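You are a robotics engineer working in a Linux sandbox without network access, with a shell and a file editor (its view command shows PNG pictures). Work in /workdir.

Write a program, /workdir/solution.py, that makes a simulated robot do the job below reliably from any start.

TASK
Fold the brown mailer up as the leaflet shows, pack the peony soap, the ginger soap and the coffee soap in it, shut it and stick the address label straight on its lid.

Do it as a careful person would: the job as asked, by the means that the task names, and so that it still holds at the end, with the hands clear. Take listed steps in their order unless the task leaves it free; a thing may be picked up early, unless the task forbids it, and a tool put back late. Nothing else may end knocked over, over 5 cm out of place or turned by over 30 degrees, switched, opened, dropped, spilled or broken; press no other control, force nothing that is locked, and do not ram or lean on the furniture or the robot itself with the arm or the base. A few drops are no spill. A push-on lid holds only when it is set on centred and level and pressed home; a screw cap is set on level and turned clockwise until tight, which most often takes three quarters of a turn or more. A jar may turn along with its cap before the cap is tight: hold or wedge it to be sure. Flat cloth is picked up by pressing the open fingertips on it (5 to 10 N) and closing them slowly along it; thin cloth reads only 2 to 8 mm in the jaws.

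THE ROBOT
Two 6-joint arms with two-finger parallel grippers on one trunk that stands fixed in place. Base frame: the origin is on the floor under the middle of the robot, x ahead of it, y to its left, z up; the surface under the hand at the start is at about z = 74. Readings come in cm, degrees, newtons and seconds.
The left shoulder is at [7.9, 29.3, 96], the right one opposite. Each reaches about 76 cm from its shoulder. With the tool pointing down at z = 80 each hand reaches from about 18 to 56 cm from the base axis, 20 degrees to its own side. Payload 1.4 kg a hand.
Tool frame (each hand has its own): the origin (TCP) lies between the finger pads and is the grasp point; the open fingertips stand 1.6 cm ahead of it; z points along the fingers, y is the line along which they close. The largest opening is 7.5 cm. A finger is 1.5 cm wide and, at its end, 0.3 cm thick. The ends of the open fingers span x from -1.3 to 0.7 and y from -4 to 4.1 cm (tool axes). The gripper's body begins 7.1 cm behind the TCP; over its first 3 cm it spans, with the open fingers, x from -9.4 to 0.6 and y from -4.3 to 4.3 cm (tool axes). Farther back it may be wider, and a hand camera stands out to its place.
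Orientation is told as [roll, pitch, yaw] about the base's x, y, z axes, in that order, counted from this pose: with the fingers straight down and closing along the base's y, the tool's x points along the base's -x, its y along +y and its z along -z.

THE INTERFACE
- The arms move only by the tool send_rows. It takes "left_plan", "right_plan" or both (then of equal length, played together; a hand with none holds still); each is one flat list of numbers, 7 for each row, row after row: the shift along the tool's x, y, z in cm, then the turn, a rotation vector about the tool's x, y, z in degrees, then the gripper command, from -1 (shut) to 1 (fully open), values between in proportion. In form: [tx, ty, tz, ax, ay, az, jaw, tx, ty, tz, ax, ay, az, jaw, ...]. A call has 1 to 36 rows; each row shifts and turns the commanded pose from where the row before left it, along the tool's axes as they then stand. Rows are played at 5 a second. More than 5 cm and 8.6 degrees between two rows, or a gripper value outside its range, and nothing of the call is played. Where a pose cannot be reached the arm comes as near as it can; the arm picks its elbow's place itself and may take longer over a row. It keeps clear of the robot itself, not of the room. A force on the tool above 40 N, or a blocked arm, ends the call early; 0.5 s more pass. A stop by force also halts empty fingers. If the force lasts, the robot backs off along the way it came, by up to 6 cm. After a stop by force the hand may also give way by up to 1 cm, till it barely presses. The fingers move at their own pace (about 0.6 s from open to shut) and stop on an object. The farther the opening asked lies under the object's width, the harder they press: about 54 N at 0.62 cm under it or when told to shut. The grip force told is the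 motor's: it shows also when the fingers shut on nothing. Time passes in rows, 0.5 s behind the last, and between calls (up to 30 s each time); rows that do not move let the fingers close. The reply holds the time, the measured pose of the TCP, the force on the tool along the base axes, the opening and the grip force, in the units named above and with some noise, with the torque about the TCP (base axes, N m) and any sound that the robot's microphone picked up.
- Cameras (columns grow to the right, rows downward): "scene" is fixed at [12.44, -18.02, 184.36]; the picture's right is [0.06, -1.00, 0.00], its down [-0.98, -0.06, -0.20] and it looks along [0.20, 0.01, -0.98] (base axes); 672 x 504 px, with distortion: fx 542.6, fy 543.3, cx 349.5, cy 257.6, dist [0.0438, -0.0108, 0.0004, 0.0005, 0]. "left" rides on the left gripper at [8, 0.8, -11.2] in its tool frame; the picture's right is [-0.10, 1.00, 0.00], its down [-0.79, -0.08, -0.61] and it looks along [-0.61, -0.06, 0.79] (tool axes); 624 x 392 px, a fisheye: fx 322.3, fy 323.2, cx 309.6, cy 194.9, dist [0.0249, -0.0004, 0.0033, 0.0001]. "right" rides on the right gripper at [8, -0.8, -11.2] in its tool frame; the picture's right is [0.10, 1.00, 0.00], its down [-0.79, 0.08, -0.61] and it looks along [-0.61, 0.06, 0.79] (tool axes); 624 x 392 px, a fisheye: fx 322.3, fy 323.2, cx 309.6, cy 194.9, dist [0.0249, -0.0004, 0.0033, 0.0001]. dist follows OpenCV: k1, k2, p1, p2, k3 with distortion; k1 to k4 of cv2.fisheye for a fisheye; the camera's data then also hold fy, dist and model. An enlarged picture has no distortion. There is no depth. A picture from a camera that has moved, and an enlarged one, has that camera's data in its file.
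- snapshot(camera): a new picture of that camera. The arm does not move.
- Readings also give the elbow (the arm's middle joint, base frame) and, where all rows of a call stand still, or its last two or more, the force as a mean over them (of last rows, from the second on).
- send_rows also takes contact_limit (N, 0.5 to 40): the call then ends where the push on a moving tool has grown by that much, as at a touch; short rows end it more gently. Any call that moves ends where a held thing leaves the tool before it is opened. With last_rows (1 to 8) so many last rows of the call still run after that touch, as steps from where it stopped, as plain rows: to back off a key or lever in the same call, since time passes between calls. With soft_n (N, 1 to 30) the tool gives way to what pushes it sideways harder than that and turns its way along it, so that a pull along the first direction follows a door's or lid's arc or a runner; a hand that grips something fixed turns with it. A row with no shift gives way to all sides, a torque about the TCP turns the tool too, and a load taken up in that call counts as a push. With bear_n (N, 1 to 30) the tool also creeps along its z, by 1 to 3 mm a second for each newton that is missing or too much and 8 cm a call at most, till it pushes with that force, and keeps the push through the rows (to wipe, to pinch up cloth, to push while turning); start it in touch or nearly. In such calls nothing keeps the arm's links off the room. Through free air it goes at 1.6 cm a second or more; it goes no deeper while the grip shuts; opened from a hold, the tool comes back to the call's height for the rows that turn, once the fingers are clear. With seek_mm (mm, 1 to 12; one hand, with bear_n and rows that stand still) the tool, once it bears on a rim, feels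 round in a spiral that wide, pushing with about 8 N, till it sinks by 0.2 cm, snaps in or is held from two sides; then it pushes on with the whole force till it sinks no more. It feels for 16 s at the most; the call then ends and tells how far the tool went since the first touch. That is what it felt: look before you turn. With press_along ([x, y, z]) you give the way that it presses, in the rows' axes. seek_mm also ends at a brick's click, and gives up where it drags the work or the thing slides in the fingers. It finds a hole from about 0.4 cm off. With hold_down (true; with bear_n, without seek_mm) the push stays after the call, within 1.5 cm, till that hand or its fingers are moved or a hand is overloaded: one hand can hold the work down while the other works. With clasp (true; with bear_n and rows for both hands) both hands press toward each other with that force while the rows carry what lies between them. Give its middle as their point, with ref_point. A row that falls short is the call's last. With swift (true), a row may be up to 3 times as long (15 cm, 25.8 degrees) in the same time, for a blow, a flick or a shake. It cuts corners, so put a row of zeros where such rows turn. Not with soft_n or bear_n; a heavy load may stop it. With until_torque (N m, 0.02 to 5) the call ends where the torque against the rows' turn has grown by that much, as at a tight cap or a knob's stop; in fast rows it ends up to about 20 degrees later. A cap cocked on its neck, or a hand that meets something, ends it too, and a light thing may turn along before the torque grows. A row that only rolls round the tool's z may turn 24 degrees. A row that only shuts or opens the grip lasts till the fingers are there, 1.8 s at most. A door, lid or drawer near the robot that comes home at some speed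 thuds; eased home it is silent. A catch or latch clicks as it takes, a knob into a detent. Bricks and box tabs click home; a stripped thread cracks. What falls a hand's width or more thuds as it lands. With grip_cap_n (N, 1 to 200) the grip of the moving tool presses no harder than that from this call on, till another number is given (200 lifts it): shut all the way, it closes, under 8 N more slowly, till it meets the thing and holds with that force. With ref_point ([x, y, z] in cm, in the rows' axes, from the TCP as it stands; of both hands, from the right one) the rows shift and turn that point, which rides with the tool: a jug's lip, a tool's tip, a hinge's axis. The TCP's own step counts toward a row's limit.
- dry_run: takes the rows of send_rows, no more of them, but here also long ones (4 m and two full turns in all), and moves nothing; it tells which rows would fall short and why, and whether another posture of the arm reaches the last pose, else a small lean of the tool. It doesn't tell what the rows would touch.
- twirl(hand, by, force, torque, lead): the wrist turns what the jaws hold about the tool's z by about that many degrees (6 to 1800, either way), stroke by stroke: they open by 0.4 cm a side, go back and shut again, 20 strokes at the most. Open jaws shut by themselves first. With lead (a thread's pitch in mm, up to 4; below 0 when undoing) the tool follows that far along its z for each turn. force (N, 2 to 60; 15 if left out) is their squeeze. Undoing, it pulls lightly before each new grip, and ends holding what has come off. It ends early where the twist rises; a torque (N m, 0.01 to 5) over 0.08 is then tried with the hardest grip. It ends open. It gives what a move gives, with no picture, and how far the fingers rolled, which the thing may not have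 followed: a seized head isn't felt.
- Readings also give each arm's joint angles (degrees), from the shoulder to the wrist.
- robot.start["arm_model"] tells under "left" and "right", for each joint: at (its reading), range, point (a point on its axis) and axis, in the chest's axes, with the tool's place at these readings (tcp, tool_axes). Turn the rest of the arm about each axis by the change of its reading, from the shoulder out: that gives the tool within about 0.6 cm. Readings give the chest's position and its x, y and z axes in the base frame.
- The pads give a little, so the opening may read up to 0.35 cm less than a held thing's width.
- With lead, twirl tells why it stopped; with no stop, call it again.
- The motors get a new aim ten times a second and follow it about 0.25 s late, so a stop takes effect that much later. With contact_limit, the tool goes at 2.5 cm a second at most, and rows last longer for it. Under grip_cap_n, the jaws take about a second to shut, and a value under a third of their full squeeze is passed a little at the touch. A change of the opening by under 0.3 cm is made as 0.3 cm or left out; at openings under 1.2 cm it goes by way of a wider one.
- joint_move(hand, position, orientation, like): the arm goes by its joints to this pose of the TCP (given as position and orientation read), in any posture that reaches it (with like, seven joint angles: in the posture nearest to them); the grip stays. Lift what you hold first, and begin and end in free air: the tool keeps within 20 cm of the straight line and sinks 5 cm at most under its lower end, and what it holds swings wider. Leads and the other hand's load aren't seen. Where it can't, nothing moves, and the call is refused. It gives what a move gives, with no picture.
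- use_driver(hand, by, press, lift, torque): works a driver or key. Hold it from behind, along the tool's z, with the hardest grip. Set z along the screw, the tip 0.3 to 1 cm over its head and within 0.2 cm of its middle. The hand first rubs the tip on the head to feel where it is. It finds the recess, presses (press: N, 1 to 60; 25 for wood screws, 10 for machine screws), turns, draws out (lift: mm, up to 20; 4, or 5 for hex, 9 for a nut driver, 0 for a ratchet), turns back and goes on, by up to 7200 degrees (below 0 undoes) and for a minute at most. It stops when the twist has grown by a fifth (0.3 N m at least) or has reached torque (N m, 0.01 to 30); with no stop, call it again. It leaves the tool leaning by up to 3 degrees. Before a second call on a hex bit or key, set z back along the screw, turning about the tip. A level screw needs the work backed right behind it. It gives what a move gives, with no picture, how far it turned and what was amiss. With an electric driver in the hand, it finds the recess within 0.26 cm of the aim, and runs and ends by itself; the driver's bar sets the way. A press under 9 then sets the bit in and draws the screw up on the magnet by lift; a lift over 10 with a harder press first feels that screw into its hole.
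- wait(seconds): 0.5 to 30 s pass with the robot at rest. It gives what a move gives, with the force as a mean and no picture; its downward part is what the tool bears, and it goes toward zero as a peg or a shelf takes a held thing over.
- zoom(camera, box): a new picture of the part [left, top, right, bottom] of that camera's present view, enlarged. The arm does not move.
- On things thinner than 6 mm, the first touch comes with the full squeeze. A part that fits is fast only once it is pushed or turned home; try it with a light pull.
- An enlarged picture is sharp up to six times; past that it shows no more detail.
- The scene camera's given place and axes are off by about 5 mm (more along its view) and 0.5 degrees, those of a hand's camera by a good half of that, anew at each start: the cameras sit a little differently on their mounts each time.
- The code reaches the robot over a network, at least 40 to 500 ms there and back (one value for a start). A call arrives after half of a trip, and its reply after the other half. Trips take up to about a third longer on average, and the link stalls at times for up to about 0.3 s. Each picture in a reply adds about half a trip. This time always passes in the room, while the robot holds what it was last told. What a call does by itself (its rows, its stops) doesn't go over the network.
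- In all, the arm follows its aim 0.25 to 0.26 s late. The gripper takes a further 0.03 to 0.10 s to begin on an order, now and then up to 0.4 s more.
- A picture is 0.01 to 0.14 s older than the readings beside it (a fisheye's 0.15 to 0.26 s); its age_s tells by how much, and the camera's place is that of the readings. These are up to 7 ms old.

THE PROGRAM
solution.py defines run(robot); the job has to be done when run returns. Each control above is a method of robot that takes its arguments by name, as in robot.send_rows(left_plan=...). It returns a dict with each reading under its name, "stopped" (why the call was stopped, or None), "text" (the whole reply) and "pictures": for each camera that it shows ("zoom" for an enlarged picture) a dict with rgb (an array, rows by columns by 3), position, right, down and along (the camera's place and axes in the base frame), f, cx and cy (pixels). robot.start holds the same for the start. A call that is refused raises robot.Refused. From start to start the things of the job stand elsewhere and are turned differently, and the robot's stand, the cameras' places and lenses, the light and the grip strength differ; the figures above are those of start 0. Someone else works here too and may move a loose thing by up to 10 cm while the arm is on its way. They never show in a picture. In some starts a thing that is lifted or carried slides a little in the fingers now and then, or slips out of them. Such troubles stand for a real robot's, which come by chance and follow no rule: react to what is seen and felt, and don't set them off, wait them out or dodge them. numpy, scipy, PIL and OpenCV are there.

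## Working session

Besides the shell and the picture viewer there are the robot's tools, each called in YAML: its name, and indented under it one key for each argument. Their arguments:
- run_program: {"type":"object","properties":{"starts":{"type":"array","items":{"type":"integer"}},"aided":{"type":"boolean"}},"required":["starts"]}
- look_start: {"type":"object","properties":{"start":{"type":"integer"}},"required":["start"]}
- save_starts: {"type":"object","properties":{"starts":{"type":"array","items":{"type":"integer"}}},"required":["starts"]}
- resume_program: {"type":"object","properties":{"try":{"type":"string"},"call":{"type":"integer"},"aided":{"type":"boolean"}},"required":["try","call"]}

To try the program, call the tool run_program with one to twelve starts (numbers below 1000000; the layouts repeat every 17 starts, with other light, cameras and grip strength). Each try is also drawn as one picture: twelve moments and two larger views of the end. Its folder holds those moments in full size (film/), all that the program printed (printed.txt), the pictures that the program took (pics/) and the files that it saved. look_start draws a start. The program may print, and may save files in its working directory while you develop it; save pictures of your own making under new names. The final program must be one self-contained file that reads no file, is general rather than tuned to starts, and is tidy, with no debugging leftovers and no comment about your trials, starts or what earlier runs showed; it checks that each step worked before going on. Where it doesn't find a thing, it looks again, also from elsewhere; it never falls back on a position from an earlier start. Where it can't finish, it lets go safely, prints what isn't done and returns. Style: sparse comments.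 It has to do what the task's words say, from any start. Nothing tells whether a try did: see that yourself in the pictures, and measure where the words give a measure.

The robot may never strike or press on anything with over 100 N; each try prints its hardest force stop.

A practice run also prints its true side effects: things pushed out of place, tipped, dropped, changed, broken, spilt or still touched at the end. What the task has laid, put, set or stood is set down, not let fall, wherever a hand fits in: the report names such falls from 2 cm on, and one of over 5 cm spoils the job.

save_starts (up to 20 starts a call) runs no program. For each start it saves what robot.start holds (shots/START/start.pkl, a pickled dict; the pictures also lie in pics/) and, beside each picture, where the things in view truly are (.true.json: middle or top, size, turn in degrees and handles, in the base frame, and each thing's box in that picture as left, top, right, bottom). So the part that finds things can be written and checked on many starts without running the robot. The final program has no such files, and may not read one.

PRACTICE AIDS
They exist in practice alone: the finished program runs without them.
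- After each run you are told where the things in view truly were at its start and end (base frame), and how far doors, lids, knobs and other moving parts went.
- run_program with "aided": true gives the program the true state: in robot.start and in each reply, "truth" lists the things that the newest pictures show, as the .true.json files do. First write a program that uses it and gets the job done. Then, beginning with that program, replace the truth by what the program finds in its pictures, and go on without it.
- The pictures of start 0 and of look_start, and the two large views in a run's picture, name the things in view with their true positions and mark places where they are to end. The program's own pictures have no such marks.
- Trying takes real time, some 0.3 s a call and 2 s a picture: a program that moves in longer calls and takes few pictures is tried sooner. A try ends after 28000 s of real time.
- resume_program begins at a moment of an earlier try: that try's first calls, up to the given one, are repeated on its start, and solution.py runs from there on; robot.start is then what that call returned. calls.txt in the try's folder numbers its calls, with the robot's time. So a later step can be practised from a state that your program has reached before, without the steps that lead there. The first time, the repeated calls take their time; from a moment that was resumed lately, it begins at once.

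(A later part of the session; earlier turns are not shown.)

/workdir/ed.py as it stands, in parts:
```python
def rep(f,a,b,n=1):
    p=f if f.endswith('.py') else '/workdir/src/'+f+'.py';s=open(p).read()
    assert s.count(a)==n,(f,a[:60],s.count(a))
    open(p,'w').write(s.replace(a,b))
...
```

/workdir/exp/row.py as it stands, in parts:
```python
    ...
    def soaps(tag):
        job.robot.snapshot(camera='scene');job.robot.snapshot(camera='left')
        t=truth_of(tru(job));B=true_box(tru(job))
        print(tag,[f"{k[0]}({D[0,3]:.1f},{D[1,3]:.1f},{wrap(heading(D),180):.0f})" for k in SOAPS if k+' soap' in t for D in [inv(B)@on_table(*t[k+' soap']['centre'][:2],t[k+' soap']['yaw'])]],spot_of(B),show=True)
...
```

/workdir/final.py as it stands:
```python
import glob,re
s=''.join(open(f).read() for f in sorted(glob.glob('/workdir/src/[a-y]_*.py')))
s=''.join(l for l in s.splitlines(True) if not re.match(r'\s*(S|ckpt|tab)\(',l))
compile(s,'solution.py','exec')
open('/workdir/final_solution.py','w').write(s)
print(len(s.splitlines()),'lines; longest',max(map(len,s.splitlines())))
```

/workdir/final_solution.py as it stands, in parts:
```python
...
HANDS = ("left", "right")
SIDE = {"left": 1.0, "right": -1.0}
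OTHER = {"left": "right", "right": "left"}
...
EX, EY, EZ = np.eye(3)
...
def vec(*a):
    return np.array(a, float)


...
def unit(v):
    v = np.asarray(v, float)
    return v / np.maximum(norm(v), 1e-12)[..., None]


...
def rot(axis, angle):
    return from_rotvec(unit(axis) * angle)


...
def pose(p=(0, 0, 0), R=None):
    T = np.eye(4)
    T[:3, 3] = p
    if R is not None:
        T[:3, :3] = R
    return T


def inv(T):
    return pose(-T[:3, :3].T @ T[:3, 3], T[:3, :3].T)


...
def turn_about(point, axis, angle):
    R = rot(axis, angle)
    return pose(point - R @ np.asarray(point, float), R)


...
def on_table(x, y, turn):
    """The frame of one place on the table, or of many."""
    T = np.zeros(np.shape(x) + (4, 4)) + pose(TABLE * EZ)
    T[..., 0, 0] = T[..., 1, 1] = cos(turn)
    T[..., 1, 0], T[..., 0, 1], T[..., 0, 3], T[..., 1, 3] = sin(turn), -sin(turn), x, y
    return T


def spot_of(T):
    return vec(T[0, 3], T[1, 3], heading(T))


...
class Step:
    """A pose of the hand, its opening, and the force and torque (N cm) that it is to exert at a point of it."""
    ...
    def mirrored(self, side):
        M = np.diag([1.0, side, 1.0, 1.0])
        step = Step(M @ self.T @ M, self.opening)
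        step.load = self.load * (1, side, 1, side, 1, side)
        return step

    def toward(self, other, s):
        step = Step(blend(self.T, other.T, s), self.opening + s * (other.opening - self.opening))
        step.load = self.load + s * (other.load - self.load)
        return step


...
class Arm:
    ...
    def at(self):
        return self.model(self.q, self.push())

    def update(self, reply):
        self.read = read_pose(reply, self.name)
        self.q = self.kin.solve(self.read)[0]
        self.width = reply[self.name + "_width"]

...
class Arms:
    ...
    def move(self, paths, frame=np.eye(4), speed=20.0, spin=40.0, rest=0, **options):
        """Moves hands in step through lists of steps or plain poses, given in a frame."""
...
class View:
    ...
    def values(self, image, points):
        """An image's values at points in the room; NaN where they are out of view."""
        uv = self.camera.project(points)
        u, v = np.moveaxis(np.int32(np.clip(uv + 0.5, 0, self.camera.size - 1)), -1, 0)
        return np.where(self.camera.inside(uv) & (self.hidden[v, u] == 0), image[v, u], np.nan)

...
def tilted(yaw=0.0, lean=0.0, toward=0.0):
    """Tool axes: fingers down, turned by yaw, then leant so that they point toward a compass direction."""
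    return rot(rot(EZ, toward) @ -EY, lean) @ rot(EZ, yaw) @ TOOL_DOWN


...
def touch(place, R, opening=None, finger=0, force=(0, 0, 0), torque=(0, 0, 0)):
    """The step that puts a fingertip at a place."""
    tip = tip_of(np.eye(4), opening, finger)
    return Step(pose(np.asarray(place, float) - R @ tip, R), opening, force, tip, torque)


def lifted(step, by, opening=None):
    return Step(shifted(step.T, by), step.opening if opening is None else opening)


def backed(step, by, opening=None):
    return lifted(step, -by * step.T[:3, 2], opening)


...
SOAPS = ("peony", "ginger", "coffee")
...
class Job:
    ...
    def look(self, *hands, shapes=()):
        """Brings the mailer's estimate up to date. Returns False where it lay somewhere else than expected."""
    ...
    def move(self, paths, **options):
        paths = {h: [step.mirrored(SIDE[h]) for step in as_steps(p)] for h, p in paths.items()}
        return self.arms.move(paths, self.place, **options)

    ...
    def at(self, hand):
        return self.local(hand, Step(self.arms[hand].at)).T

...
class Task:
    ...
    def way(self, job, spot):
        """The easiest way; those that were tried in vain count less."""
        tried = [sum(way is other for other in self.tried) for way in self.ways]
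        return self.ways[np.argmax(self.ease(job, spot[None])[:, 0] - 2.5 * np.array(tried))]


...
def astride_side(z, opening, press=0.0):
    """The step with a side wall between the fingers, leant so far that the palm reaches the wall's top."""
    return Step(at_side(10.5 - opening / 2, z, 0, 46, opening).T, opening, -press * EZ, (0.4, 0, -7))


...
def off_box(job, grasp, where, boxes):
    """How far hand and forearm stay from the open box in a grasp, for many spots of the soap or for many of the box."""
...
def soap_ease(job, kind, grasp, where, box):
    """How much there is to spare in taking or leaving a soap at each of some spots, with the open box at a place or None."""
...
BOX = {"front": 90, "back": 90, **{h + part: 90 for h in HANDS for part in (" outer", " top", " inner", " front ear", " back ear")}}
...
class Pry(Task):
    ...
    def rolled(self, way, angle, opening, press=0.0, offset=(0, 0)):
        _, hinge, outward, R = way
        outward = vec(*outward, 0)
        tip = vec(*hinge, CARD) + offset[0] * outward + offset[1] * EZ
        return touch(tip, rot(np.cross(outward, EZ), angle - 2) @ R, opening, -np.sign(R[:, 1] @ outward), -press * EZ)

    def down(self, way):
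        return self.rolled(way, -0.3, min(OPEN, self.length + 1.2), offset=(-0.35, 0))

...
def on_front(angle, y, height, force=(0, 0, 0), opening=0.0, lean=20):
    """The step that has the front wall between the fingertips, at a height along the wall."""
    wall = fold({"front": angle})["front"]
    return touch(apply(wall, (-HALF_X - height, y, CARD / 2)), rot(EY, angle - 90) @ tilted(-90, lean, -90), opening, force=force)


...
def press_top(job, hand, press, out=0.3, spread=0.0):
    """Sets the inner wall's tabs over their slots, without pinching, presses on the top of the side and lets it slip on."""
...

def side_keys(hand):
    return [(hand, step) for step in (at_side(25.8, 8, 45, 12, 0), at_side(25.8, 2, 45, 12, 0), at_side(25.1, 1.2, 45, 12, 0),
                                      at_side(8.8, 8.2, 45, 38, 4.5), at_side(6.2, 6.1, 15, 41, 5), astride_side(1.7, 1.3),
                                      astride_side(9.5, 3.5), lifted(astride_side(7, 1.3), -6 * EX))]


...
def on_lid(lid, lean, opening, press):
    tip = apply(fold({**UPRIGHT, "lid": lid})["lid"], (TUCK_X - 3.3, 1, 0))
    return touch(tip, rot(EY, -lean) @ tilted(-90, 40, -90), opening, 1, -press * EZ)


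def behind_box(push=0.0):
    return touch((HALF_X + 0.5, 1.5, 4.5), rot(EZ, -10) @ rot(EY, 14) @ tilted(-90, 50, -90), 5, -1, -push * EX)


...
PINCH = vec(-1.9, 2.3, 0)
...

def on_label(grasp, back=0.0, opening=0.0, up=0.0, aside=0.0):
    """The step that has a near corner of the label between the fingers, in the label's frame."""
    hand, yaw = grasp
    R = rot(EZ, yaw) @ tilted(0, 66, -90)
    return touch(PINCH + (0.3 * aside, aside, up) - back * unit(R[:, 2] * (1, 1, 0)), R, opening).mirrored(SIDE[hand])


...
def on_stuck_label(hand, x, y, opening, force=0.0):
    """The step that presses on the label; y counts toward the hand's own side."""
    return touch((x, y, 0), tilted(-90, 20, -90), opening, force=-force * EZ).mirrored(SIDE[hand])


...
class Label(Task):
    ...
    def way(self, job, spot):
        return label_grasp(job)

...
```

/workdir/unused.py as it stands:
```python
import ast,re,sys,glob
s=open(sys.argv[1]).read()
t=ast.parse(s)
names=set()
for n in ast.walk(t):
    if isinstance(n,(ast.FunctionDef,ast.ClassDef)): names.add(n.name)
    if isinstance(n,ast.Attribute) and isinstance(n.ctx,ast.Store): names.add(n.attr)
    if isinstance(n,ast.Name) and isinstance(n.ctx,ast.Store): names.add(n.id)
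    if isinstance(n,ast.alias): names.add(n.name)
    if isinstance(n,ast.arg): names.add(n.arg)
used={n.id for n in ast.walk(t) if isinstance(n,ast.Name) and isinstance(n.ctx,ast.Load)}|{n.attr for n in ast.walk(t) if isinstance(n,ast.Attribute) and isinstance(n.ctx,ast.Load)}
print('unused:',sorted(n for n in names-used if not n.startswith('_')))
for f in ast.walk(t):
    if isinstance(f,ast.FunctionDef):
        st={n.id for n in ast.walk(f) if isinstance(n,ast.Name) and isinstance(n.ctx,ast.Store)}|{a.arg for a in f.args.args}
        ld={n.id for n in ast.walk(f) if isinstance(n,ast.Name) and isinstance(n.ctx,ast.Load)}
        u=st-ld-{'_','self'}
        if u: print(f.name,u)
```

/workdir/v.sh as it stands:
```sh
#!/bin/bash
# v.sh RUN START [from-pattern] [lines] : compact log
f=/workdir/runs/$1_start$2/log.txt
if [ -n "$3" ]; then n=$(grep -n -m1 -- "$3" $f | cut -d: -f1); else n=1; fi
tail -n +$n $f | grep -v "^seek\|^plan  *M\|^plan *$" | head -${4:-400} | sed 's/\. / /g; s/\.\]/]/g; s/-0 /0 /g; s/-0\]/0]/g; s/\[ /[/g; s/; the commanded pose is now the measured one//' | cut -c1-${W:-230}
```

```bash
cd /workdir; for s in 19 36; do echo == $s; W=190 ./v.sh 097 $s "the peony soap is not" 400 | grep " lt[0-9]\| li[0-9]\| rt[0-9]\| ri[0-9]\| lo[0-9]"; done;  W=190 ./v.sh 097 19 "the lid is not tucked" 60
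```

```text
== 19
wall l[2.3 10.7 2.5] e[-0.1 0.1 -0.1][0 0 0] x[-1 1 1] w0.9 g57 M[0.7 0.1] 1 li95 lt85 
  look394 0.74 [36.3  6.2  4.5] [0.1 -0.3  0.5] lt90/84 li90/95
  look397 0.73 [36.3  6.1  4.5] [0.1 -0.2  0.5] lt90/84 li90/95
t92 l[0.9 1.6 16.6] e[-0.4 0.6 -1.5][2 1 0] x[1 1 -3] w5.9 r[6.5 6.2 13.3] e[-0.2 0.3 0 ][0 0 0] x[0 -2 -4] w0.7 g49 M[0.4 -0.2] 0 lt84 T112 
  look450 0.71 [35.3  5.8  2 ] [0.4 0  1 ] lt90/83 li90/96
  look466 0.62 [35.2  5.7  2 ] [0.5 0.1 1 ] L87/92 lt90/83
  look478 0.71 [35.3  5.8  1.9] [0.3 0   1.1] lt90/83 L87/91
== 36
  look317 0.84 [35.9  5.6  4.8] [0  -0.2  1.2] lt90/87 li90/92
  look325 0.79 [36.1  5   2.8] [0  -0.2  1.2] lt90/87 li90/92
  look330 0.61 [36.2  5   2.7] [0.1 -0.1  0.3] lt90/87 li90/92
  look332 0.78 [36.4  5   2.4] [-0.1 -0.1  0.6] lt90/87 li90/92
  look341 0.72 [36.4  5   2.3] [-0.1 -0.1  0.7] lt90/87 li90/92
  look348 0.57 [36.3  5.1  2.6] [0  -0.2  0.4] lt90/87 li90/92
  look348 0.60 [36.3  5.1  2.8] [0  -0.2  0.2] lt90/87 li90/92
  look348 0.61 [36.4  5   2.7] [-0.1 -0.1  0.3] lt90/87 li90/92
  look349 0.74 [36.3  5   2.5] [0  -0.1  0.5] lt90/87 li90/92
  look360 0.59 [36.3  5   2.6] [0  -0.1  0.4] lt90/87 li90/92
  look360 0.59 [36.3  5   2.7] [0  -0.1  0.3] lt90/87 li90/92
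  look360 0.59 [36.3  5   2.6] [0  -0.1  0.4] lt90/87 li90/92
  look383 0.64 [36.2  5.1  2.7] [0.1 -0.2  0.3] lt90/87 li90/92
  look385 0.69 [36.2  5.1  2.7] [0.1 -0.2  0.3] lt90/87 li90/92
  look405 0.73 [36.6  5.8  4.6] [0.1 -0.2  0.4] lt90/85 li90/94
  look408 0.71 [36.7  5.7  4.5] [0  -0.1  0.5] lt90/85 li90/94
swept l[5.1 6.2 14.3] e[-0.2 -0.2 0.2][-1 0 -1] x[0 0 -8] w0.7 g45 r[6.2 6.9 13.4] e[0 0.6 0.1][0 0 0] x[1 -3 -1] w0.6 g47 M[0.1 -0.4] 0 rt90 rw172 
  look461 0.65 [36.1  5.6  1.9] [0.4 0  0.1] lt90/85 li90/95
  look478 0.56 [36   5.4  1.8] [0.5 0.2 0.2] L87/92 lt90/85
  look478 0.57 [36   5.4  1.9] [0.5 0.2 0.1] L87/92 lt90/85
  look478 0.56 [36.1  5.5  1.8] [0.4 0.1 0.2] L87/92 lt90/85
  look488 0.71 [36.2  5.6  1.1] [0.5 0   0.9] L87/92 lt90/84 B88/91
* the lid is not tucked in way 0 ease 3 at [36.26 6.18 4.51] M[0.1 -0.3] 0  
  look397 0.73 [36.3  6.1  4.5] [0.1 -0.2  0.5] lt90/84 li90/95
turned l[3.7 10.8 12.9] e[-0.2 0.1 -0.2][0 1 1] x[1 -1 0] w0.2 g57 r[5.6 7.9 13.8] e[-0.2 -0.3 -0.2][0 1 0] x[1 1 -7] w0.2 g57 M[0 0] 1 lw65 
start l[3.3 12.1 14 ] e[0 0 -0.1][0 0 0] x[0 0 1] w3.9 r[5.4 7.9 13.9] e[-0.2 -0.3 -0.2][0 1 0] x[0 1 -7] w0.2 g57 M[0 -0.1] 1  
swept l[4.8 6.5 14.2] e[-0.5 0.1 0.2][-1 1 0] x[1 -2 -2] w0.7 g48 r[5.3 8 13.8] e[-0.2 -0.2 -0.2][0 0 -1] x[0 1 -7] w0.2 g57 M[-0.1 -0.2] 2 lw172 
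turned l[5.5 6 14.1] e[-0.3 -0.4 0 ][0 0 -1] x[1 2 -7] w0.7 g47 r[4 11 13.1] e[0.1 0.3 0 ][0 0 2] x[3 -2 -3] w0.2 g57 M[0.1 -0.8] 2 rw67 
start l[5 6 14.1] e[-0.3 -0.3 0 ][0 0 -1] x[0 2 -7] w0.7 g46 r[7.3 12.2 13.2] e[-0.2 0 -0.1][0 0 0] x[1 -1 0] w3.9 M[0.1 -0.8] 2 rw65 
swept l[4.9 6.1 14.1] e[-0.4 -0.2 0 ][-1 0 -1] x[0 1 -8] w0.7 g47 r[5.9 6.6 13.3] e[-0.3 0.2 0 ][0 0 0] x[1 -1 -1] w0.7 g50 M[-0.1 -0.6] 1 rw172 
turned l[3.8 0.5 18.4] e[-0.4 0 -0.4][1 0 -1] x[-1 2 -2] w0.2 g57 M[0 -0.4] 0 lw104 T75 
== call 424 t1052 tuck
  look426 0.81 [36.1  5.9  2.6] [0.4 -0.2  0.4] 
start l[4.6 1.1 22 ] e[0.2 0.1 -0.2][0 0 0] x[0 1 1] w3.5 M[0.4 -0.2] 0 T37 
t63 l[2.5 1.2 19.8] e[0.5 0.2 -0.2][0 -1 0] x[-3 1 -2] w5.0 r[6.6 6.3 13.1] e[-0.1 0.3 -0.1][0 0 0] x[3 -2 -4] w0.7 g49 M[0.4 -0.2] 0 T71 
t92 l[0.9 1.6 16.6] e[-0.4 0.6 -1.5][2 1 0] x[1 1 -3] w5.9 r[6.5 6.2 13.3] e[-0.2 0.3 0 ][0 0 0] x[0 -2 -4] w0.7 g49 M[0.4 -0.2] 0 lt84 T112 
  !! 432 |stopped in row 6 (left hand): the held thing left the tool
t116 l[2.1 1.3 16.9] e[0.5 0.3 0.2][0 -2 0] x[-1 -1 -8] w3.6 r[6.1 6.2 13.1] e[-0.7 0.3 -0.2][0 -1 -2] x[2 -2 -5] w0.7 g50 M[0.4 -0.2] 0 L4 T115 
  look434 0.45 [36   6.1  3.2] [0.5 -0.4 -0.2] 
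== call 434 t1068 corner
corner l[1.1 1.1 16.4] e[-0.5 0.3 -0.2][1 0 0] x[0 0 -6] w3.5 g5 M[0.6 -0.4] 0 B91 L10 rw105 
stop r[9 1.1 3.5] e[0.1 0 -0.3][0 0 0] x[0 -1 0] w5.1 M[0.5 -0.3] 0 L25 
low44 l[-3 1.2 12.7] e[0.6 0.2 0.8][0 -1 0] x[6 -4 -11] w3.8 g11 r[6.1 1.4 3.9] e[-0.2 -0.1 -0.6][0 1 0] x[-4 0 0] w5.1 M[0.5 -0.4] 0 L40 
low56 l[-4 1.2 10.5] e[0.3 0.2 0.7][0 -1 1] x[8 -5 -11] w3.7 g7 r[6.1 1.4 3.9] e[-0.2 -0.1 -0.6][0 1 0] x[-4 0 0] w5.0 M[0.5 -0.4] 0 L54 
low66 l[-4.6 1.1 8.1] e[0.1 0.1 0.1][1 -1 0] x[8 -3 -7] w3.7 g5 r[6.1 1.4 3.9] e[-0.2 -0.1 -0.6][0 1 0] x[-5 0 0] w5.0 M[0.5 -0.4] 0 L68 
opened l[-0.6 1.4 10 ] e[1.2 0.4 0.4][1 -2 2] x[-3 0 -3] w6.8 M[0.1 -0.3] -1 L66 T104 
  !! 444 |left hand out of reach, approached as far as the arm can: row 8 (row 8: the arm would meet the robot's body; short by 2.5 cm and 5.0 degrees)
pressed l[-2.5 2 6.9] e[0.3 -0.5 0.7][-2 -1 0] x[1 -1 -4] w7.2 M[-0.4 -0.3] 0 L92 T88 
  look450 0.71 [35.3  5.8  2 ] [0.4 0  1 ] lt90/83 li90/96
== call 450 t1103 ok
* the label is not on the lid way 0 ease 7 at [35.25 5.79 2.02] M[0.4 0 ] 1  
label ('left', 22) [-0.23 0.18 0.09 -0.21 0.78 0.38] 1.00 M[0.4 0 ] 1  
label ('left', 22) [-0.16 0.14 0.01 0.17 0.29 0.23] 1.00 M[0.4 0 ] 1  
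pinched l[-0.3 -24.5 7.6] e[-0.1 -0.2 0.2][0 0 0] x[0 0 -1] w0.0 g56 M[0.4 0 ] 1  
darker 1.91 M[0.4 0 ] 1  
  look466 0.62 [35.2  5.7  2 ] [0.5 0.1 1 ] L87/92 lt90/83
in fingers 1.3 0.78 {'name': 'address label', 'centre': [36.6, 4.3, 88.2], 'size': [9.0, 6.0, 0.0], 'yaw': -89.0, 'tilt': 34, 'foot_top_z': [85.4, 90.9]} M[0.5 0.1] 1  
== call 466 t1136 held
  look478 0.71 [35.3  5.8  1.9] [0.3 0   1.1] lt90/83 L87/91
stuck [0.59 -1.22 -0.29] 1.00 M[0.3 0 ] 1  
== call 478 t1167 ok
ALL DONE
```

```bash
cd /workdir; cat ed.py; grep -n "PINCH" src/*.py; grep -n -A14 "^def carry_box" src/i_move.py; grep -n -B3 -A8 'press_top(job, "left", 26)' src/k_fold.py; awk 'length>130 && $0 !~ /^ *(S|tab|ckpt)\(/ {print FILENAME":"FNR": "$0}' src/*.py
```

```text
def rep(f,a,b,n=1):
    p=f if f.endswith('.py') else '/workdir/src/'+f+'.py';s=open(p).read()
    assert s.count(a)==n,(f,a[:60],s.count(a))
    open(p,'w').write(s.replace(a,b))
def between(f,a,b,new):
    p=f if f.endswith('.py') else '/workdir/src/'+f+'.py';s=open(p).read()
    i=s.index(a);j=s.index(b,i) if b else len(s)
    open(p,'w').write(s[:i]+new+s[j:])
src/m_label.py:4:PINCH = vec(-1.9, 2.3, 0)
src/m_label.py:12:    return touch(PINCH + (0.3 * aside, aside, up) - back * unit(R[:, 2] * (1, 1, 0)), R, opening).mirrored(SIDE[hand])
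src/m_label.py:87:    guesses = [Step(turn_about(PINCH, rot(EZ, yaw) @ EX, 31) @ turn_about(PINCH, EZ, turn)) for turn in (0, -14, 14, -28, 28)]
161:def carry_box(job, route):
162-    """Slides the box along a route by a locked side wall."""
163-    hand = job.locked[0]
164-    job.rest(OTHER[hand])
165-    if take_wall(job, hand):
166-        grasp = inv(job.place) @ job.arms[hand].at
167-        job.arms.move({hand: [on_table(*spot) @ grasp for spot in route[6::6]]}, speed=10, spin=20, rest=2)
168-        job.track.place = on_table(*spot_of(job.arms[hand].at @ inv(grasp)))
169-    let_go(job, [hand])
170-    oversee(job, (1, 3))
171-
172-
173-def beside_box(away=0.0, push=0.0):
174-    return at_side(HALF_Y + 0.3 + away, 3.8, 22, 14, 0, (-push, 0))
175-
404-            job.look("right")
405-            close_side(job, "right")
406-            job.move({"left": [Step(job.at("left"), 0), astride_side(2.6, 1.4), astride_side(2.0, 1.4, 3)]}, speed=5)
407:            press_top(job, "left", 26)
408-            job.move({"left": astride_side(1.7, 1.35, 3)}, rest=1)
409-        let_go(job, ["left"])
410-        oversee(job)
src/f_find.py:72:     ends, band = (np.array([view.values(c + 10.0, points) for c in np.moveaxis(view.camera.rgb, -1, 0)]) for points in (ends, band))
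src/g_room.py:44:         self.open = ndimage.distance_transform_edt(ndimage.binary_closing(np.pad(free, 4, "edge"), iterations=2)[4:-4, 4:-4]) - 0.5
src/h_job.py:176:             least[live] = np.minimum(least[live], 5 * (np.minimum(gaps[:, :4].min(axis=(1, 2)), gaps[..., :4].min(axis=(1, 2))) - apart))
src/i_move.py:106:         return touch(tips[n, pair[hand]], Step(pose(R=strokes[hand][pair[hand]][1])).mirrored(SIDE[hand]).T[:3, :3], 0, force=force)
src/j_soap.py:50:     return np.max([np.minimum(free[grasp], 5 * off_box(job, grasp, spot, boxes)) for grasp in sorted(free, key=free.get)[-4:]], axis=0)
src/j_soap.py:59:     eases = [soap_ease(job, kind, grasp, job.soaps[kind][None], box)[0] - 0.3 * abs(grasp[3]) - 3 * job.misses.count((kind, grasp))
src/j_soap.py:149:     """The best spot to lay a soap at, away from busy points and, unless it is an interim one, easy to pack from; and how good it is."""
src/j_soap.py:281: BOX = {"front": 90, "back": 90, **{h + part: 90 for h in HANDS for part in (" outer", " top", " inner", " front ear", " back ear")}}
src/k_fold.py:29:     return touch(tip, R, opening, finger, force * push - along * (force > 0) * np.interp(slant, (-35, -10), (2.5 + 0.5 * force, 0)))
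src/k_fold.py:67:         return [(way[0], step) for step in (self.down(way), lifted(self.down(way), 7 * EZ), self.rolled(way, self.angle, self.length))]
src/k_fold.py:106:     return [(hand, (x, sign * y), (0, sign), tilted(0, lean, 0)) for hand, sign in ((side, 1), (OTHER[side], -1)) for lean in leans]
src/k_fold.py:172:         job.look(*HANDS, shapes=[{self.name: a, **dict.fromkeys(ears, np.interp(a, (65, 90), (0, -45)))} for a in np.arange(0, 100, 4)])
src/k_fold.py:232:         job.move({holder: [on_front(wall, 5.5, 4.3), on_front(wall, 5.5, 4.3, opening=3), on_front(wall, 5.5, 9, opening=3)]}, speed=12)
src/k_fold.py:268:                       OTHER[hand]: [holder.toward(Step(holder.T, 0), x) for x in shares] + [free] * 3 + [backed(free, 5)]}, speed=12)
src/l_shut.py:55:     """Bends both wings right over, so that they stay square to the lid. The right hand goes on holding the lid, clear of the tuck flap."""
src/l_shut.py:146:     job.move({other: [touch((8.5, 15, 14), tilted(-90, 50, -90), 5, -1), lifted(behind_box(), vec(2, 6, 2)), lifted(behind_box(), EX), behind_box()]}, speed=15, rest=1)
src/l_shut.py:152:     job.move({hand: [on_lid(70, 25, 5.4, 4), on_lid(72, 15, 6.8, 5)], other: [behind_box(), lifted(behind_box(), 1.5 * EX)]}, rest=1)
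src/l_shut.py:182:         return [(h, step) for h in HANDS for step in wings] + [("left", step) for step in tuck] + [("right", step) for step in right]
src/m_label.py:125:         keys = [(hand, on_label(grasp, 0, 0, up)) for up in (1.5, 9)] + [(other, on_stuck_label(other, 0, y, 3.8)) for y in (-3.4, 3.4)]
src/y_main.py:62:     undone = ["folding the mailer"] * (len(job.locked) < 2) + [f"packing the {kind} soap" for kind in SOAPS if kind not in job.packed]
```

```bash
cd /workdir; cat > /tmp/e.py <<'E'
exec(open('/workdir/ed.py').read())
rep('m_label','PINCH = vec(-1.9, 2.3, 0)\n','')
rep('m_label','def on_label(grasp, back=0.0','''def pinch_point(yaw):
    """Where the label is taken: nearer its corner where the finger would otherwise brush the feeder."""
    return vec(np.interp(yaw, (7, 22), (-2.25, -1.9)), np.interp(yaw, (7, 22), (3.05, 2.3)), 0)


def on_label(grasp, back=0.0''')
rep('m_label','''    return touch(PINCH + (0.3 * aside, aside, up) - back * unit(R[:, 2] * (1, 1, 0)), R, opening).mirrored(SIDE[hand])''',
'''    tip = pinch_point(yaw) + (0.3 * aside, aside, up) - back * unit(R[:, 2] * (1, 1, 0))
    return touch(tip, R, opening).mirrored(SIDE[hand])''')
rep('m_label','''    guesses = [Step(turn_about(PINCH, rot(EZ, yaw) @ EX, 31) @ turn_about(PINCH, EZ, turn)) for turn in (0, -14, 14, -28, 28)]''',
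'''    pinch = pinch_point(yaw)
    guesses = [Step(turn_about(pinch, rot(EZ, yaw) @ EX, 31) @ turn_about(pinch, EZ, turn)) for turn in (0, -14, 14, -28, 28)]''')
rep('m_label','''        keys = [(hand, on_label(grasp, 0, 0, up)) for up in (1.5, 9)] + [(other, on_stuck_label(other, 0, y, 3.8)) for y in (-3.4, 3.4)]''',
'''        keys = [(hand, on_label(grasp, 0, 0, up)) for up in (1.5, 9)]
        keys += [(other, on_stuck_label(other, 0, y, 3.8)) for y in (-3.4, 3.4)]''')
rep('k_fold','''            job.move({"left": [Step(job.at("left"), 0), astride_side(2.6, 1.4), astride_side(2.0, 1.4, 3)]}, speed=5)
            press_top(job, "left", 26)
            job.move({"left": astride_side(1.7, 1.35, 3)}, rest=1)
''','''            seat_again(job, "left", 26)
''')
rep('k_fold','def side_keys(hand):','''def seat_again(job, hand, press):
    """Presses down a locked side that the hand has been holding, as the pinch tends to lift its top."""
    job.move({hand: [Step(job.at(hand), 0), astride_side(2.6, 1.4), astride_side(2.0, 1.4, 3)]}, speed=5)
    press_top(job, hand, press)
    job.move({hand: astride_side(1.7, 1.35, 3)}, rest=1)


def side_keys(hand):''')
rep('i_move','''        job.track.place = on_table(*spot_of(job.arms[hand].at @ inv(grasp)))
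    let_go''','''        job.track.place = on_table(*spot_of(job.arms[hand].at @ inv(grasp)))
        seat_again(job, hand, 20)
    let_go''')
rep('f_find','''    ends, band = (np.array([view.values(c + 10.0, points) for c in np.moveaxis(view.camera.rgb, -1, 0)]) for points in (ends, band))''',
'''    channels = np.moveaxis(view.camera.rgb + 10.0, -1, 0)
    ends, band = (np.array([view.values(channel, points) for channel in channels]) for points in (ends, band))''')
rep('g_room','''        self.open = ndimage.distance_transform_edt(ndimage.binary_closing(np.pad(free, 4, "edge"), iterations=2)[4:-4, 4:-4]) - 0.5''',
'''        free = ndimage.binary_closing(np.pad(free, 4, "edge"), iterations=2)[4:-4, 4:-4]
        self.open = ndimage.distance_transform_edt(free) - 0.5''')
rep('h_job','''            least[live] = np.minimum(least[live], 5 * (np.minimum(gaps[:, :4].min(axis=(1, 2)), gaps[..., :4].min(axis=(1, 2))) - apart))''',
'''            nearest = np.minimum(gaps[:, :4].min(axis=(1, 2)), gaps[..., :4].min(axis=(1, 2)))
            least[live] = np.minimum(least[live], 5 * (nearest - apart))''')
rep('i_move','''        return touch(tips[n, pair[hand]], Step(pose(R=strokes[hand][pair[hand]][1])).mirrored(SIDE[hand]).T[:3, :3], 0, force=force)''',
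'''        R = Step(pose(R=strokes[hand][pair[hand]][1])).mirrored(SIDE[hand]).T[:3, :3]
        return touch(tips[n, pair[hand]], R, 0, force=force)''')
rep('j_soap','''    return np.max([np.minimum(free[grasp], 5 * off_box(job, grasp, spot, boxes)) for grasp in sorted(free, key=free.get)[-4:]], axis=0)''',
'''    best = sorted(free, key=free.get)[-4:]
    return np.max([np.minimum(free[grasp], 5 * off_box(job, grasp, spot, boxes)) for grasp in best], axis=0)''')
rep('j_soap','''    eases = [soap_ease(job, kind, grasp, job.soaps[kind][None], box)[0] - 0.3 * abs(grasp[3]) - 3 * job.misses.count((kind, grasp))
             for grasp in grasps]''','''    eases = [soap_ease(job, kind, grasp, job.soaps[kind][None], box)[0] - 0.3 * abs(grasp[3])
             - 3 * job.misses.count((kind, grasp)) for grasp in grasps]''')
rep('j_soap','''"""The best spot to lay a soap at, away from busy points and, unless it is an interim one, easy to pack from; and how good it is."""''',
'''"""The best spot to lay a soap at, and how good it is: away from busy points and, unless interim, easy to pack from."""''')
rep('j_soap','''BOX = {"front": 90, "back": 90, **{h + part: 90 for h in HANDS for part in (" outer", " top", " inner", " front ear", " back ear")}}''',
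'''BOX = {"front": 90, "back": 90}
BOX.update({hand + part: 90 for hand in HANDS for part in (" outer", " top", " inner", " front ear", " back ear")})''')
rep('k_fold','''    return touch(tip, R, opening, finger, force * push - along * (force > 0) * np.interp(slant, (-35, -10), (2.5 + 0.5 * force, 0)))''',
'''    bearing = (force > 0) * np.interp(slant, (-35, -10), (2.5 + 0.5 * force, 0))
    return touch(tip, R, opening, finger, force * push - bearing * along)''')
rep('k_fold','''        return [(way[0], step) for step in (self.down(way), lifted(self.down(way), 7 * EZ), self.rolled(way, self.angle, self.length))]''',
'''        steps = self.down(way), lifted(self.down(way), 7 * EZ), self.rolled(way, self.angle, self.length)
        return [(way[0], step) for step in steps]''')
rep('k_fold','''    return [(hand, (x, sign * y), (0, sign), tilted(0, lean, 0)) for hand, sign in ((side, 1), (OTHER[side], -1)) for lean in leans]''',
'''    return [(hand, (x, sign * y), (0, sign), tilted(0, lean, 0))
            for hand, sign in ((side, 1), (OTHER[side], -1)) for lean in leans]''')
rep('k_fold','''        job.look(*HANDS, shapes=[{self.name: a, **dict.fromkeys(ears, np.interp(a, (65, 90), (0, -45)))} for a in np.arange(0, 100, 4)])''',
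'''        job.look(*HANDS, shapes=[{self.name: a, **dict.fromkeys(ears, np.interp(a, (65, 90), (0, -45)))}
                                 for a in np.arange(0, 100, 4)])''')
rep('k_fold','''        job.move({holder: [on_front(wall, 5.5, 4.3), on_front(wall, 5.5, 4.3, opening=3), on_front(wall, 5.5, 9, opening=3)]}, speed=12)''',
'''        job.move({holder: [on_front(wall, 5.5, z, opening=opening) for z, opening in ((4.3, 0), (4.3, 3), (9, 3))]}, speed=12)''')
rep('k_fold','''                      OTHER[hand]: [holder.toward(Step(holder.T, 0), x) for x in shares] + [free] * 3 + [backed(free, 5)]}, speed=12)''',
'''                      OTHER[hand]: [holder.toward(Step(holder.T, 0), x) for x in shares] + [free] * 3 + [backed(free, 5)]},
                     speed=12)''')
rep('l_shut','''"""Bends both wings right over, so that they stay square to the lid. The right hand goes on holding the lid, clear of the tuck flap."""''',
'''"""Bends both wings right over, so that they stay square to the lid. The right hand goes on holding the lid."""''')
rep('l_shut','''    job.move({other: [touch((8.5, 15, 14), tilted(-90, 50, -90), 5, -1), lifted(behind_box(), vec(2, 6, 2)), lifted(behind_box(), EX), behind_box()]}, speed=15, rest=1)''',
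'''    job.move({other: [touch((8.5, 15, 14), tilted(-90, 50, -90), 5, -1), lifted(behind_box(), vec(2, 6, 2)),
                      lifted(behind_box(), EX), behind_box()]}, speed=15, rest=1)''')
rep('l_shut','''    job.move({hand: [on_lid(70, 25, 5.4, 4), on_lid(72, 15, 6.8, 5)], other: [behind_box(), lifted(behind_box(), 1.5 * EX)]}, rest=1)''',
'''    job.move({hand: [on_lid(70, 25, 5.4, 4), on_lid(72, 15, 6.8, 5)],
              other: [behind_box(), lifted(behind_box(), 1.5 * EX)]}, rest=1)''')
rep('l_shut','''        return [(h, step) for h in HANDS for step in wings] + [("left", step) for step in tuck] + [("right", step) for step in right]''',
'''        return [("left", step) for step in wings + tuck] + [("right", step) for step in wings + right]''')
rep('y_main','''    undone = ["folding the mailer"] * (len(job.locked) < 2) + [f"packing the {kind} soap" for kind in SOAPS if kind not in job.packed]''',
'''    undone = ["folding the mailer"] * (len(job.locked) < 2)
    undone += [f"packing the {kind} soap" for kind in SOAPS if kind not in job.packed]''')
E
python3 /tmp/e.py && python3 final.py && python3 unused.py final_solution.py | head -3; python3 -m pyflakes final_solution.py 2>&1 | head; grep -n "S(job\|print(" final_solution.py; cp final_solution.py solution.py; mkdir -p src_2030; cp src/*.py src_2030/; cp final_solution.py src_2030/
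```

```text
2766 lines; longest 130
unused: ['numpy', 'run']
keys {'way'}
attempt {'way'}
python3.13: No module named pyflakes
1726:def footprint(shape):
1735:    taken = np.vstack([busy, apply(job.place, footprint(job.angles))])
1797:        points.append(laid_at(spot, footprint(task.shape)))
2692:                print("The label is not straight.")
2753:    print(f"Not done: {', '.join(undone)}." if undone else "The mailer is folded, packed, shut and labelled.")
2763:        print(f"Stopped: {trouble}.")
```

run_program:
  starts: [52,53,54,55,56,57,58,59,60,61,62,63]
  aided: false

```text
start 52: the program ran to its end; ended at 917 s after 407 calls; force stops 0; side effects: none; picture: runs/098_start52/film.png
truly, at the start (base frame, cm): brown mailer middle [46.1, -0.1, 74.1], turned -91.0 degrees; peony soap middle [30.3, 29.5, 75.0], turned -85.0 degrees; brown mailer inside top [46.5, -0.2, 74.3], turned -91.0 degrees; ginger soap middle [38.9, 29.1, 75.0], turned -59.0 degrees; coffee soap middle [65.8, 25.4, 75.0], turned 155.0 degrees; address label middle [48.2, -31.2, 81.6], turned -115.0 degrees; foot bung middle [34.0, -50.5, 75.7], turned -90.0 degrees; mould pipe middle [34.0, -60.0, 79.5], turned 0.0 degrees; foot bung middle [43.5, -50.5, 75.7], turned -90.0 degrees; mould pipe middle [43.5, -60.0, 79.5], turned 0.0 degrees; foot bung middle [53.0, -50.5, 75.7], turned -90.0 degrees; mould pipe middle [53.0, -60.0, 79.5], turned 0.0 degrees; brown mailer left front ear middle [37.0, 13.1, 74.1], turned to -0.0 degrees (shut 90.0, open 0.0); label feeder middle [53.0, -33.4, 77.7], turned -115.0 degrees; brown mailer left wall top middle [46.2, 17.8, 74.1], turned to 0.0 degrees (shut 90.0, open 0.0); brown mailer left inner wall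 middle [46.3, 21.5, 74.1], turned to 0.0 degrees (shut 90.0, open 0.0)
truly, at the end (base frame, cm): address label middle [37.1, -0.8, 80.9], turned -93.0 degrees; foot bung middle [34.0, -50.5, 75.7], turned -90.0 degrees; label feeder middle [53.0, -33.4, 77.7], turned -114.0 degrees; brown mailer left wall top middle [37.1, 10.8, 80.9], turned to 90.5 degrees (shut 90.0, open 0.0); brown mailer right wall top middle [36.5, -10.2, 81.0], turned to 87.9 degrees (shut 90.0, open 0.0); foot bung middle [43.5, -50.5, 75.7], turned -90.0 degrees; brown mailer left outer wall middle [37.1, 11.1, 77.6], turned to 89.6 degrees (shut 90.0, open 0.0); brown mailer right outer wall middle [36.5, -10.6, 77.6], turned to 89.6 degrees (shut 90.0, open 0.0); brown mailer left inner wall middle [37.1, 10.4, 77.6], turned to 88.9 degrees (shut 90.0, open 0.0); brown mailer right inner wall middle [36.5, -9.8, 77.6], turned to 91.5 degrees (shut 90.0, open 0.0); mould pipe middle [34.0, -60.0, 79.5], turned 0.0 degrees; brown mailer right lid wing middle [36.7, -8.8, 78.2], turned to 103.1 degrees (shut 90.0, open 0.0); mould pipe middle [43.5, -60.0, 79.5], turned 0.0 degrees; foot bung middle [53.0, -50.5, 75.7], turned -90.0 degrees; mould pipe middle [53.0, -60.0, 79.5], turned 0.0 degrees; brown mailer lid middle [36.9, 0.3, 80.7], turned to 91.5 degrees (shut 90.0, open 0.0)
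truly, parts that move: brown mailer left front ear turns from 90 (shut) to 0 (open) degrees: -0 at the start, -77.8 to 172 on the way, 89.5 at the end; brown mailer left wall top turns from 90 (shut) to 0 (open) degrees: 0 at the start, -0.8 to 94.1 on the way, 90.5 at the end; brown mailer left inner wall turns from 90 (shut) to 0 (open) degrees: 0 at the start, 0 to 120.8 on the way, 88.9 at the end; brown mailer right front ear turns from 90 (shut) to 0 (open) degrees: -0 at the start, -77.8 to 172 on the way, 89.5 at the end; brown mailer right wall top turns from 90 (shut) to 0 (open) degrees: 0 at the start, -0.9 to 90.4 on the way, 87.9 at the end; brown mailer right outer wall turns from 90 (shut) to 0 (open) degrees: -0 at the start, -0.1 to 90.4 on the way, 89.6 at the end; brown mailer right inner wall turns from 90 (shut) to 0 (open) degrees: 0 at the start, 0 to 123.3 on the way, 91.5 at the end; brown mailer left outer wall turns from 90 (shut) to 0 (open) degrees: -0 at the start, -0.1 to 90.4 on the way, 89.6 at the end
The mailer is folded, packed, shut and labelled.

start 53: the program ran to its end; ended at 1117 s after 496 calls; force stops 1, the hardest at 40 N; side effects: none; picture: runs/098_start53/film.png
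truly, at the start (base frame, cm): brown mailer middle [51.0, 20.3, 74.1], turned 159.0 degrees; peony soap middle [29.4, 47.1, 75.0], turned 10.0 degrees; brown mailer inside top [50.9, 19.9, 74.3], turned 159.0 degrees; ginger soap middle [42.0, 44.5, 75.0], turned -93.0 degrees; coffee soap middle [52.7, 40.6, 75.0], turned 83.0 degrees; address label middle [38.8, -21.5, 81.6], turned -90.0 degrees; brown mailer right lid wing middle [32.9, 7.6, 74.1], turned to 0.0 degrees (shut 90.0, open 0.0); brown mailer tuck flap middle [41.1, -5.0, 74.1], turned to -0.0 degrees (shut 90.0, open 0.0); brown mailer lid middle [44.3, 3.1, 74.1], turned to -0.0 degrees (shut 90.0, open 0.0); brown mailer right back ear middle [35.4, 16.6, 74.1], turned to 0.0 degrees (shut 90.0, open 0.0); brown mailer right inner wall middle [30.8, 28.2, 74.1], turned to 0.0 degrees (shut 90.0, open 0.0); brown mailer right wall top middle [34.3, 26.9, 74.1], turned to 0.0 degrees (shut 90.0, open 0.0); brown mailer back wall middle [47.6, 11.6, 74.1], turned to -0.0 degrees (shut 90.0, open 0.0); brown mailer right outer wall middle [37.7, 25.5, 74.1], turned to -0.0 degrees (shut 90.0, open 0.0); brown mailer right front ear middle [42.1, 33.6, 74.1], turned to -0.0 degrees (shut 90.0, open 0.0); label feeder middle [44.1, -21.5, 77.7], turned -90.0 degrees
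truly, at the end (base frame, cm): address label middle [34.9, 5.4, 80.9], turned -88.0 degrees; mould pipe middle [34.0, -45.0, 79.5], turned 0.0 degrees; foot bung middle [34.0, -35.5, 75.7], turned -90.0 degrees; mould pipe middle [43.5, -45.0, 79.5], turned 0.0 degrees; brown mailer left wall top middle [34.2, 17.2, 81.0], turned to 86.6 degrees (shut 90.0, open 0.0); foot bung middle [43.5, -35.5, 75.7], turned -90.0 degrees; brown mailer left outer wall middle [34.2, 17.5, 77.6], turned to 89.6 degrees (shut 90.0, open 0.0); label feeder middle [44.1, -21.5, 77.7], turned -90.0 degrees; brown mailer left inner wall middle [34.2, 16.8, 77.6], turned to 92.8 degrees (shut 90.0, open 0.0); mould pipe middle [53.0, -45.0, 79.5], turned 0.0 degrees; foot bung middle [53.0, -35.5, 75.7], turned -90.0 degrees; brown mailer lid middle [34.8, 6.7, 80.7], turned to 91.5 degrees (shut 90.0, open 0.0); pull knob middle [31.5, -60.0, 75.1], turned 0.0 degrees; brown mailer front wall middle [28.8, 6.4, 77.5], turned to 89.4 degrees (shut 90.0, open 0.0); brown mailer tuck flap middle [29.1, 6.4, 77.4], turned to 88.1 degrees (shut 90.0, open 0.0); brown mailer back wall middle [40.6, 6.9, 77.6], turned to 90.8 degrees (shut 90.0, open 0.0)
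truly, parts that move: brown mailer right lid wing turns from 90 (shut) to 0 (open) degrees: 0 at the start, -2 to 172 on the way, 103.2 at the end; brown mailer tuck flap turns from 90 (shut) to 0 (open) degrees: -0 at the start, -0 to 114.7 on the way, 88.1 at the end; brown mailer lid turns from 90 (shut) to 0 (open) degrees: -0 at the start, -6.6 to 91.5 on the way, 91.5 at the end; brown mailer right back ear turns from 90 (shut) to 0 (open) degrees: 0 at the start, 0 to 172 on the way, 89.5 at the end; brown mailer right inner wall turns from 90 (shut) to 0 (open) degrees: 0 at the start, 0 to 126.1 on the way, 91 at the end; brown mailer right wall top turns from 90 (shut) to 0 (open) degrees: 0 at the start, -0.5 to 90.7 on the way, 88.2 at the end; brown mailer back wall turns from 90 (shut) to 0 (open) degrees: -0 at the start, -0.2 to 91.1 on the way, 90.8 at the end; brown mailer right outer wall turns from 90 (shut) to 0 (open) degrees: -0 at the start, -0.1 to 90.5 on the way, 89.6 at the end
The mailer is folded, packed, shut and labelled.

start 54: the program ran to its end; ended at 931 s after 436 calls; force stops 0; side effects: none; picture: runs/098_start54/film.png
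truly, at the start (base frame, cm): brown mailer middle [41.8, 7.2, 74.1], turned -102.0 degrees; peony soap middle [40.3, 41.7, 75.0], turned -148.0 degrees; brown mailer inside top [42.2, 7.1, 74.3], turned -102.0 degrees; ginger soap middle [63.7, 36.7, 75.0], turned 29.0 degrees; coffee soap middle [35.3, 30.9, 75.0], turned -54.0 degrees; address label middle [38.8, -25.7, 81.6], turned -98.0 degrees; brown mailer right front ear middle [30.1, -3.8, 74.1], turned to -0.0 degrees (shut 90.0, open 0.0); brown mailer right outer wall middle [38.9, -6.8, 74.1], turned to -0.0 degrees (shut 90.0, open 0.0); brown mailer right wall top middle [38.1, -10.4, 74.1], turned to 0.0 degrees (shut 90.0, open 0.0); brown mailer left front ear middle [35.6, 21.9, 74.1], turned to -0.0 degrees (shut 90.0, open 0.0); brown mailer right inner wall middle [37.3, -14.0, 74.1], turned to 0.0 degrees (shut 90.0, open 0.0); brown mailer front wall middle [32.8, 9.1, 74.1], turned to 0.0 degrees (shut 90.0, open 0.0); brown mailer left wall top middle [45.6, 24.7, 74.1], turned to 0.0 degrees (shut 90.0, open 0.0); brown mailer left outer wall middle [44.8, 21.1, 74.1], turned to -0.0 degrees (shut 90.0, open 0.0); brown mailer left inner wall middle [46.4, 28.3, 74.1], turned to 0.0 degrees (shut 90.0, open 0.0); brown mailer right back ear middle [48.1, -7.6, 74.1], turned to 0.0 degrees (shut 90.0, open 0.0)
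truly, at the end (base frame, cm): address label middle [38.4, 2.3, 80.9], turned -91.0 degrees; foot bung middle [39.0, -40.5, 75.7], turned -90.0 degrees; label feeder middle [44.1, -26.5, 77.7], turned -98.0 degrees; mould pipe middle [39.0, -50.0, 79.5], turned 0.0 degrees; brown mailer left wall top middle [37.9, 14.3, 80.9], turned to 90.4 degrees (shut 90.0, open 0.0); foot bung middle [48.5, -40.5, 75.7], turned -90.0 degrees; brown mailer left outer wall middle [37.9, 14.6, 77.6], turned to 89.6 degrees (shut 90.0, open 0.0); mould pipe middle [48.5, -50.0, 79.5], turned 0.0 degrees; brown mailer left inner wall middle [37.9, 13.9, 77.6], turned to 89.0 degrees (shut 90.0, open 0.0); brown mailer right wall top middle [38.0, -6.8, 81.0], turned to 87.9 degrees (shut 90.0, open 0.0); foot bung middle [58.0, -40.5, 75.7], turned -90.0 degrees; brown mailer right outer wall middle [38.0, -7.1, 77.6], turned to 89.6 degrees (shut 90.0, open 0.0); brown mailer right front ear middle [34.7, -6.7, 77.4], turned to 89.6 degrees (shut 90.0, open 0.0); mould pipe middle [58.0, -50.0, 79.5], turned 0.0 degrees; brown mailer right inner wall middle [38.0, -6.4, 77.6], turned to 91.5 degrees (shut 90.0, open 0.0); brown mailer lid middle [38.0, 3.8, 80.7], turned to 91.5 degrees (shut 90.0, open 0.0)
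truly, parts that move: brown mailer right front ear turns from 90 (shut) to 0 (open) degrees: -0 at the start, -77.5 to 172 on the way, 89.6 at the end; brown mailer right outer wall turns from 90 (shut) to 0 (open) degrees: -0 at the start, -0.1 to 90.4 on the way, 89.6 at the end; brown mailer right wall top turns from 90 (shut) to 0 (open) degrees: 0 at the start, -0.6 to 90.4 on the way, 87.9 at the end; brown mailer left front ear turns from 90 (shut) to 0 (open) degrees: -0 at the start, -77.5 to 172 on the way, 89.7 at the end; brown mailer right inner wall turns from 90 (shut) to 0 (open) degrees: 0 at the start, -0.1 to 124 on the way, 91.5 at the end; brown mailer front wall turns from 90 (shut) to 0 (open) degrees: 0 at the start, 0 to 161.4 on the way, 89.4 at the end; brown mailer left wall top turns from 90 (shut) to 0 (open) degrees: 0 at the start, -0.6 to 94.9 on the way, 90.4 at the end; brown mailer left outer wall turns from 90 (shut) to 0 (open) degrees: -0 at the start, -0.1 to 90.6 on the way, 89.6 at the end
The mailer is folded, packed, shut and labelled.

start 55: the program ran to its end; ended at 924 s after 430 calls; force stops 0; side effects: none; picture: runs/098_start55/film.png
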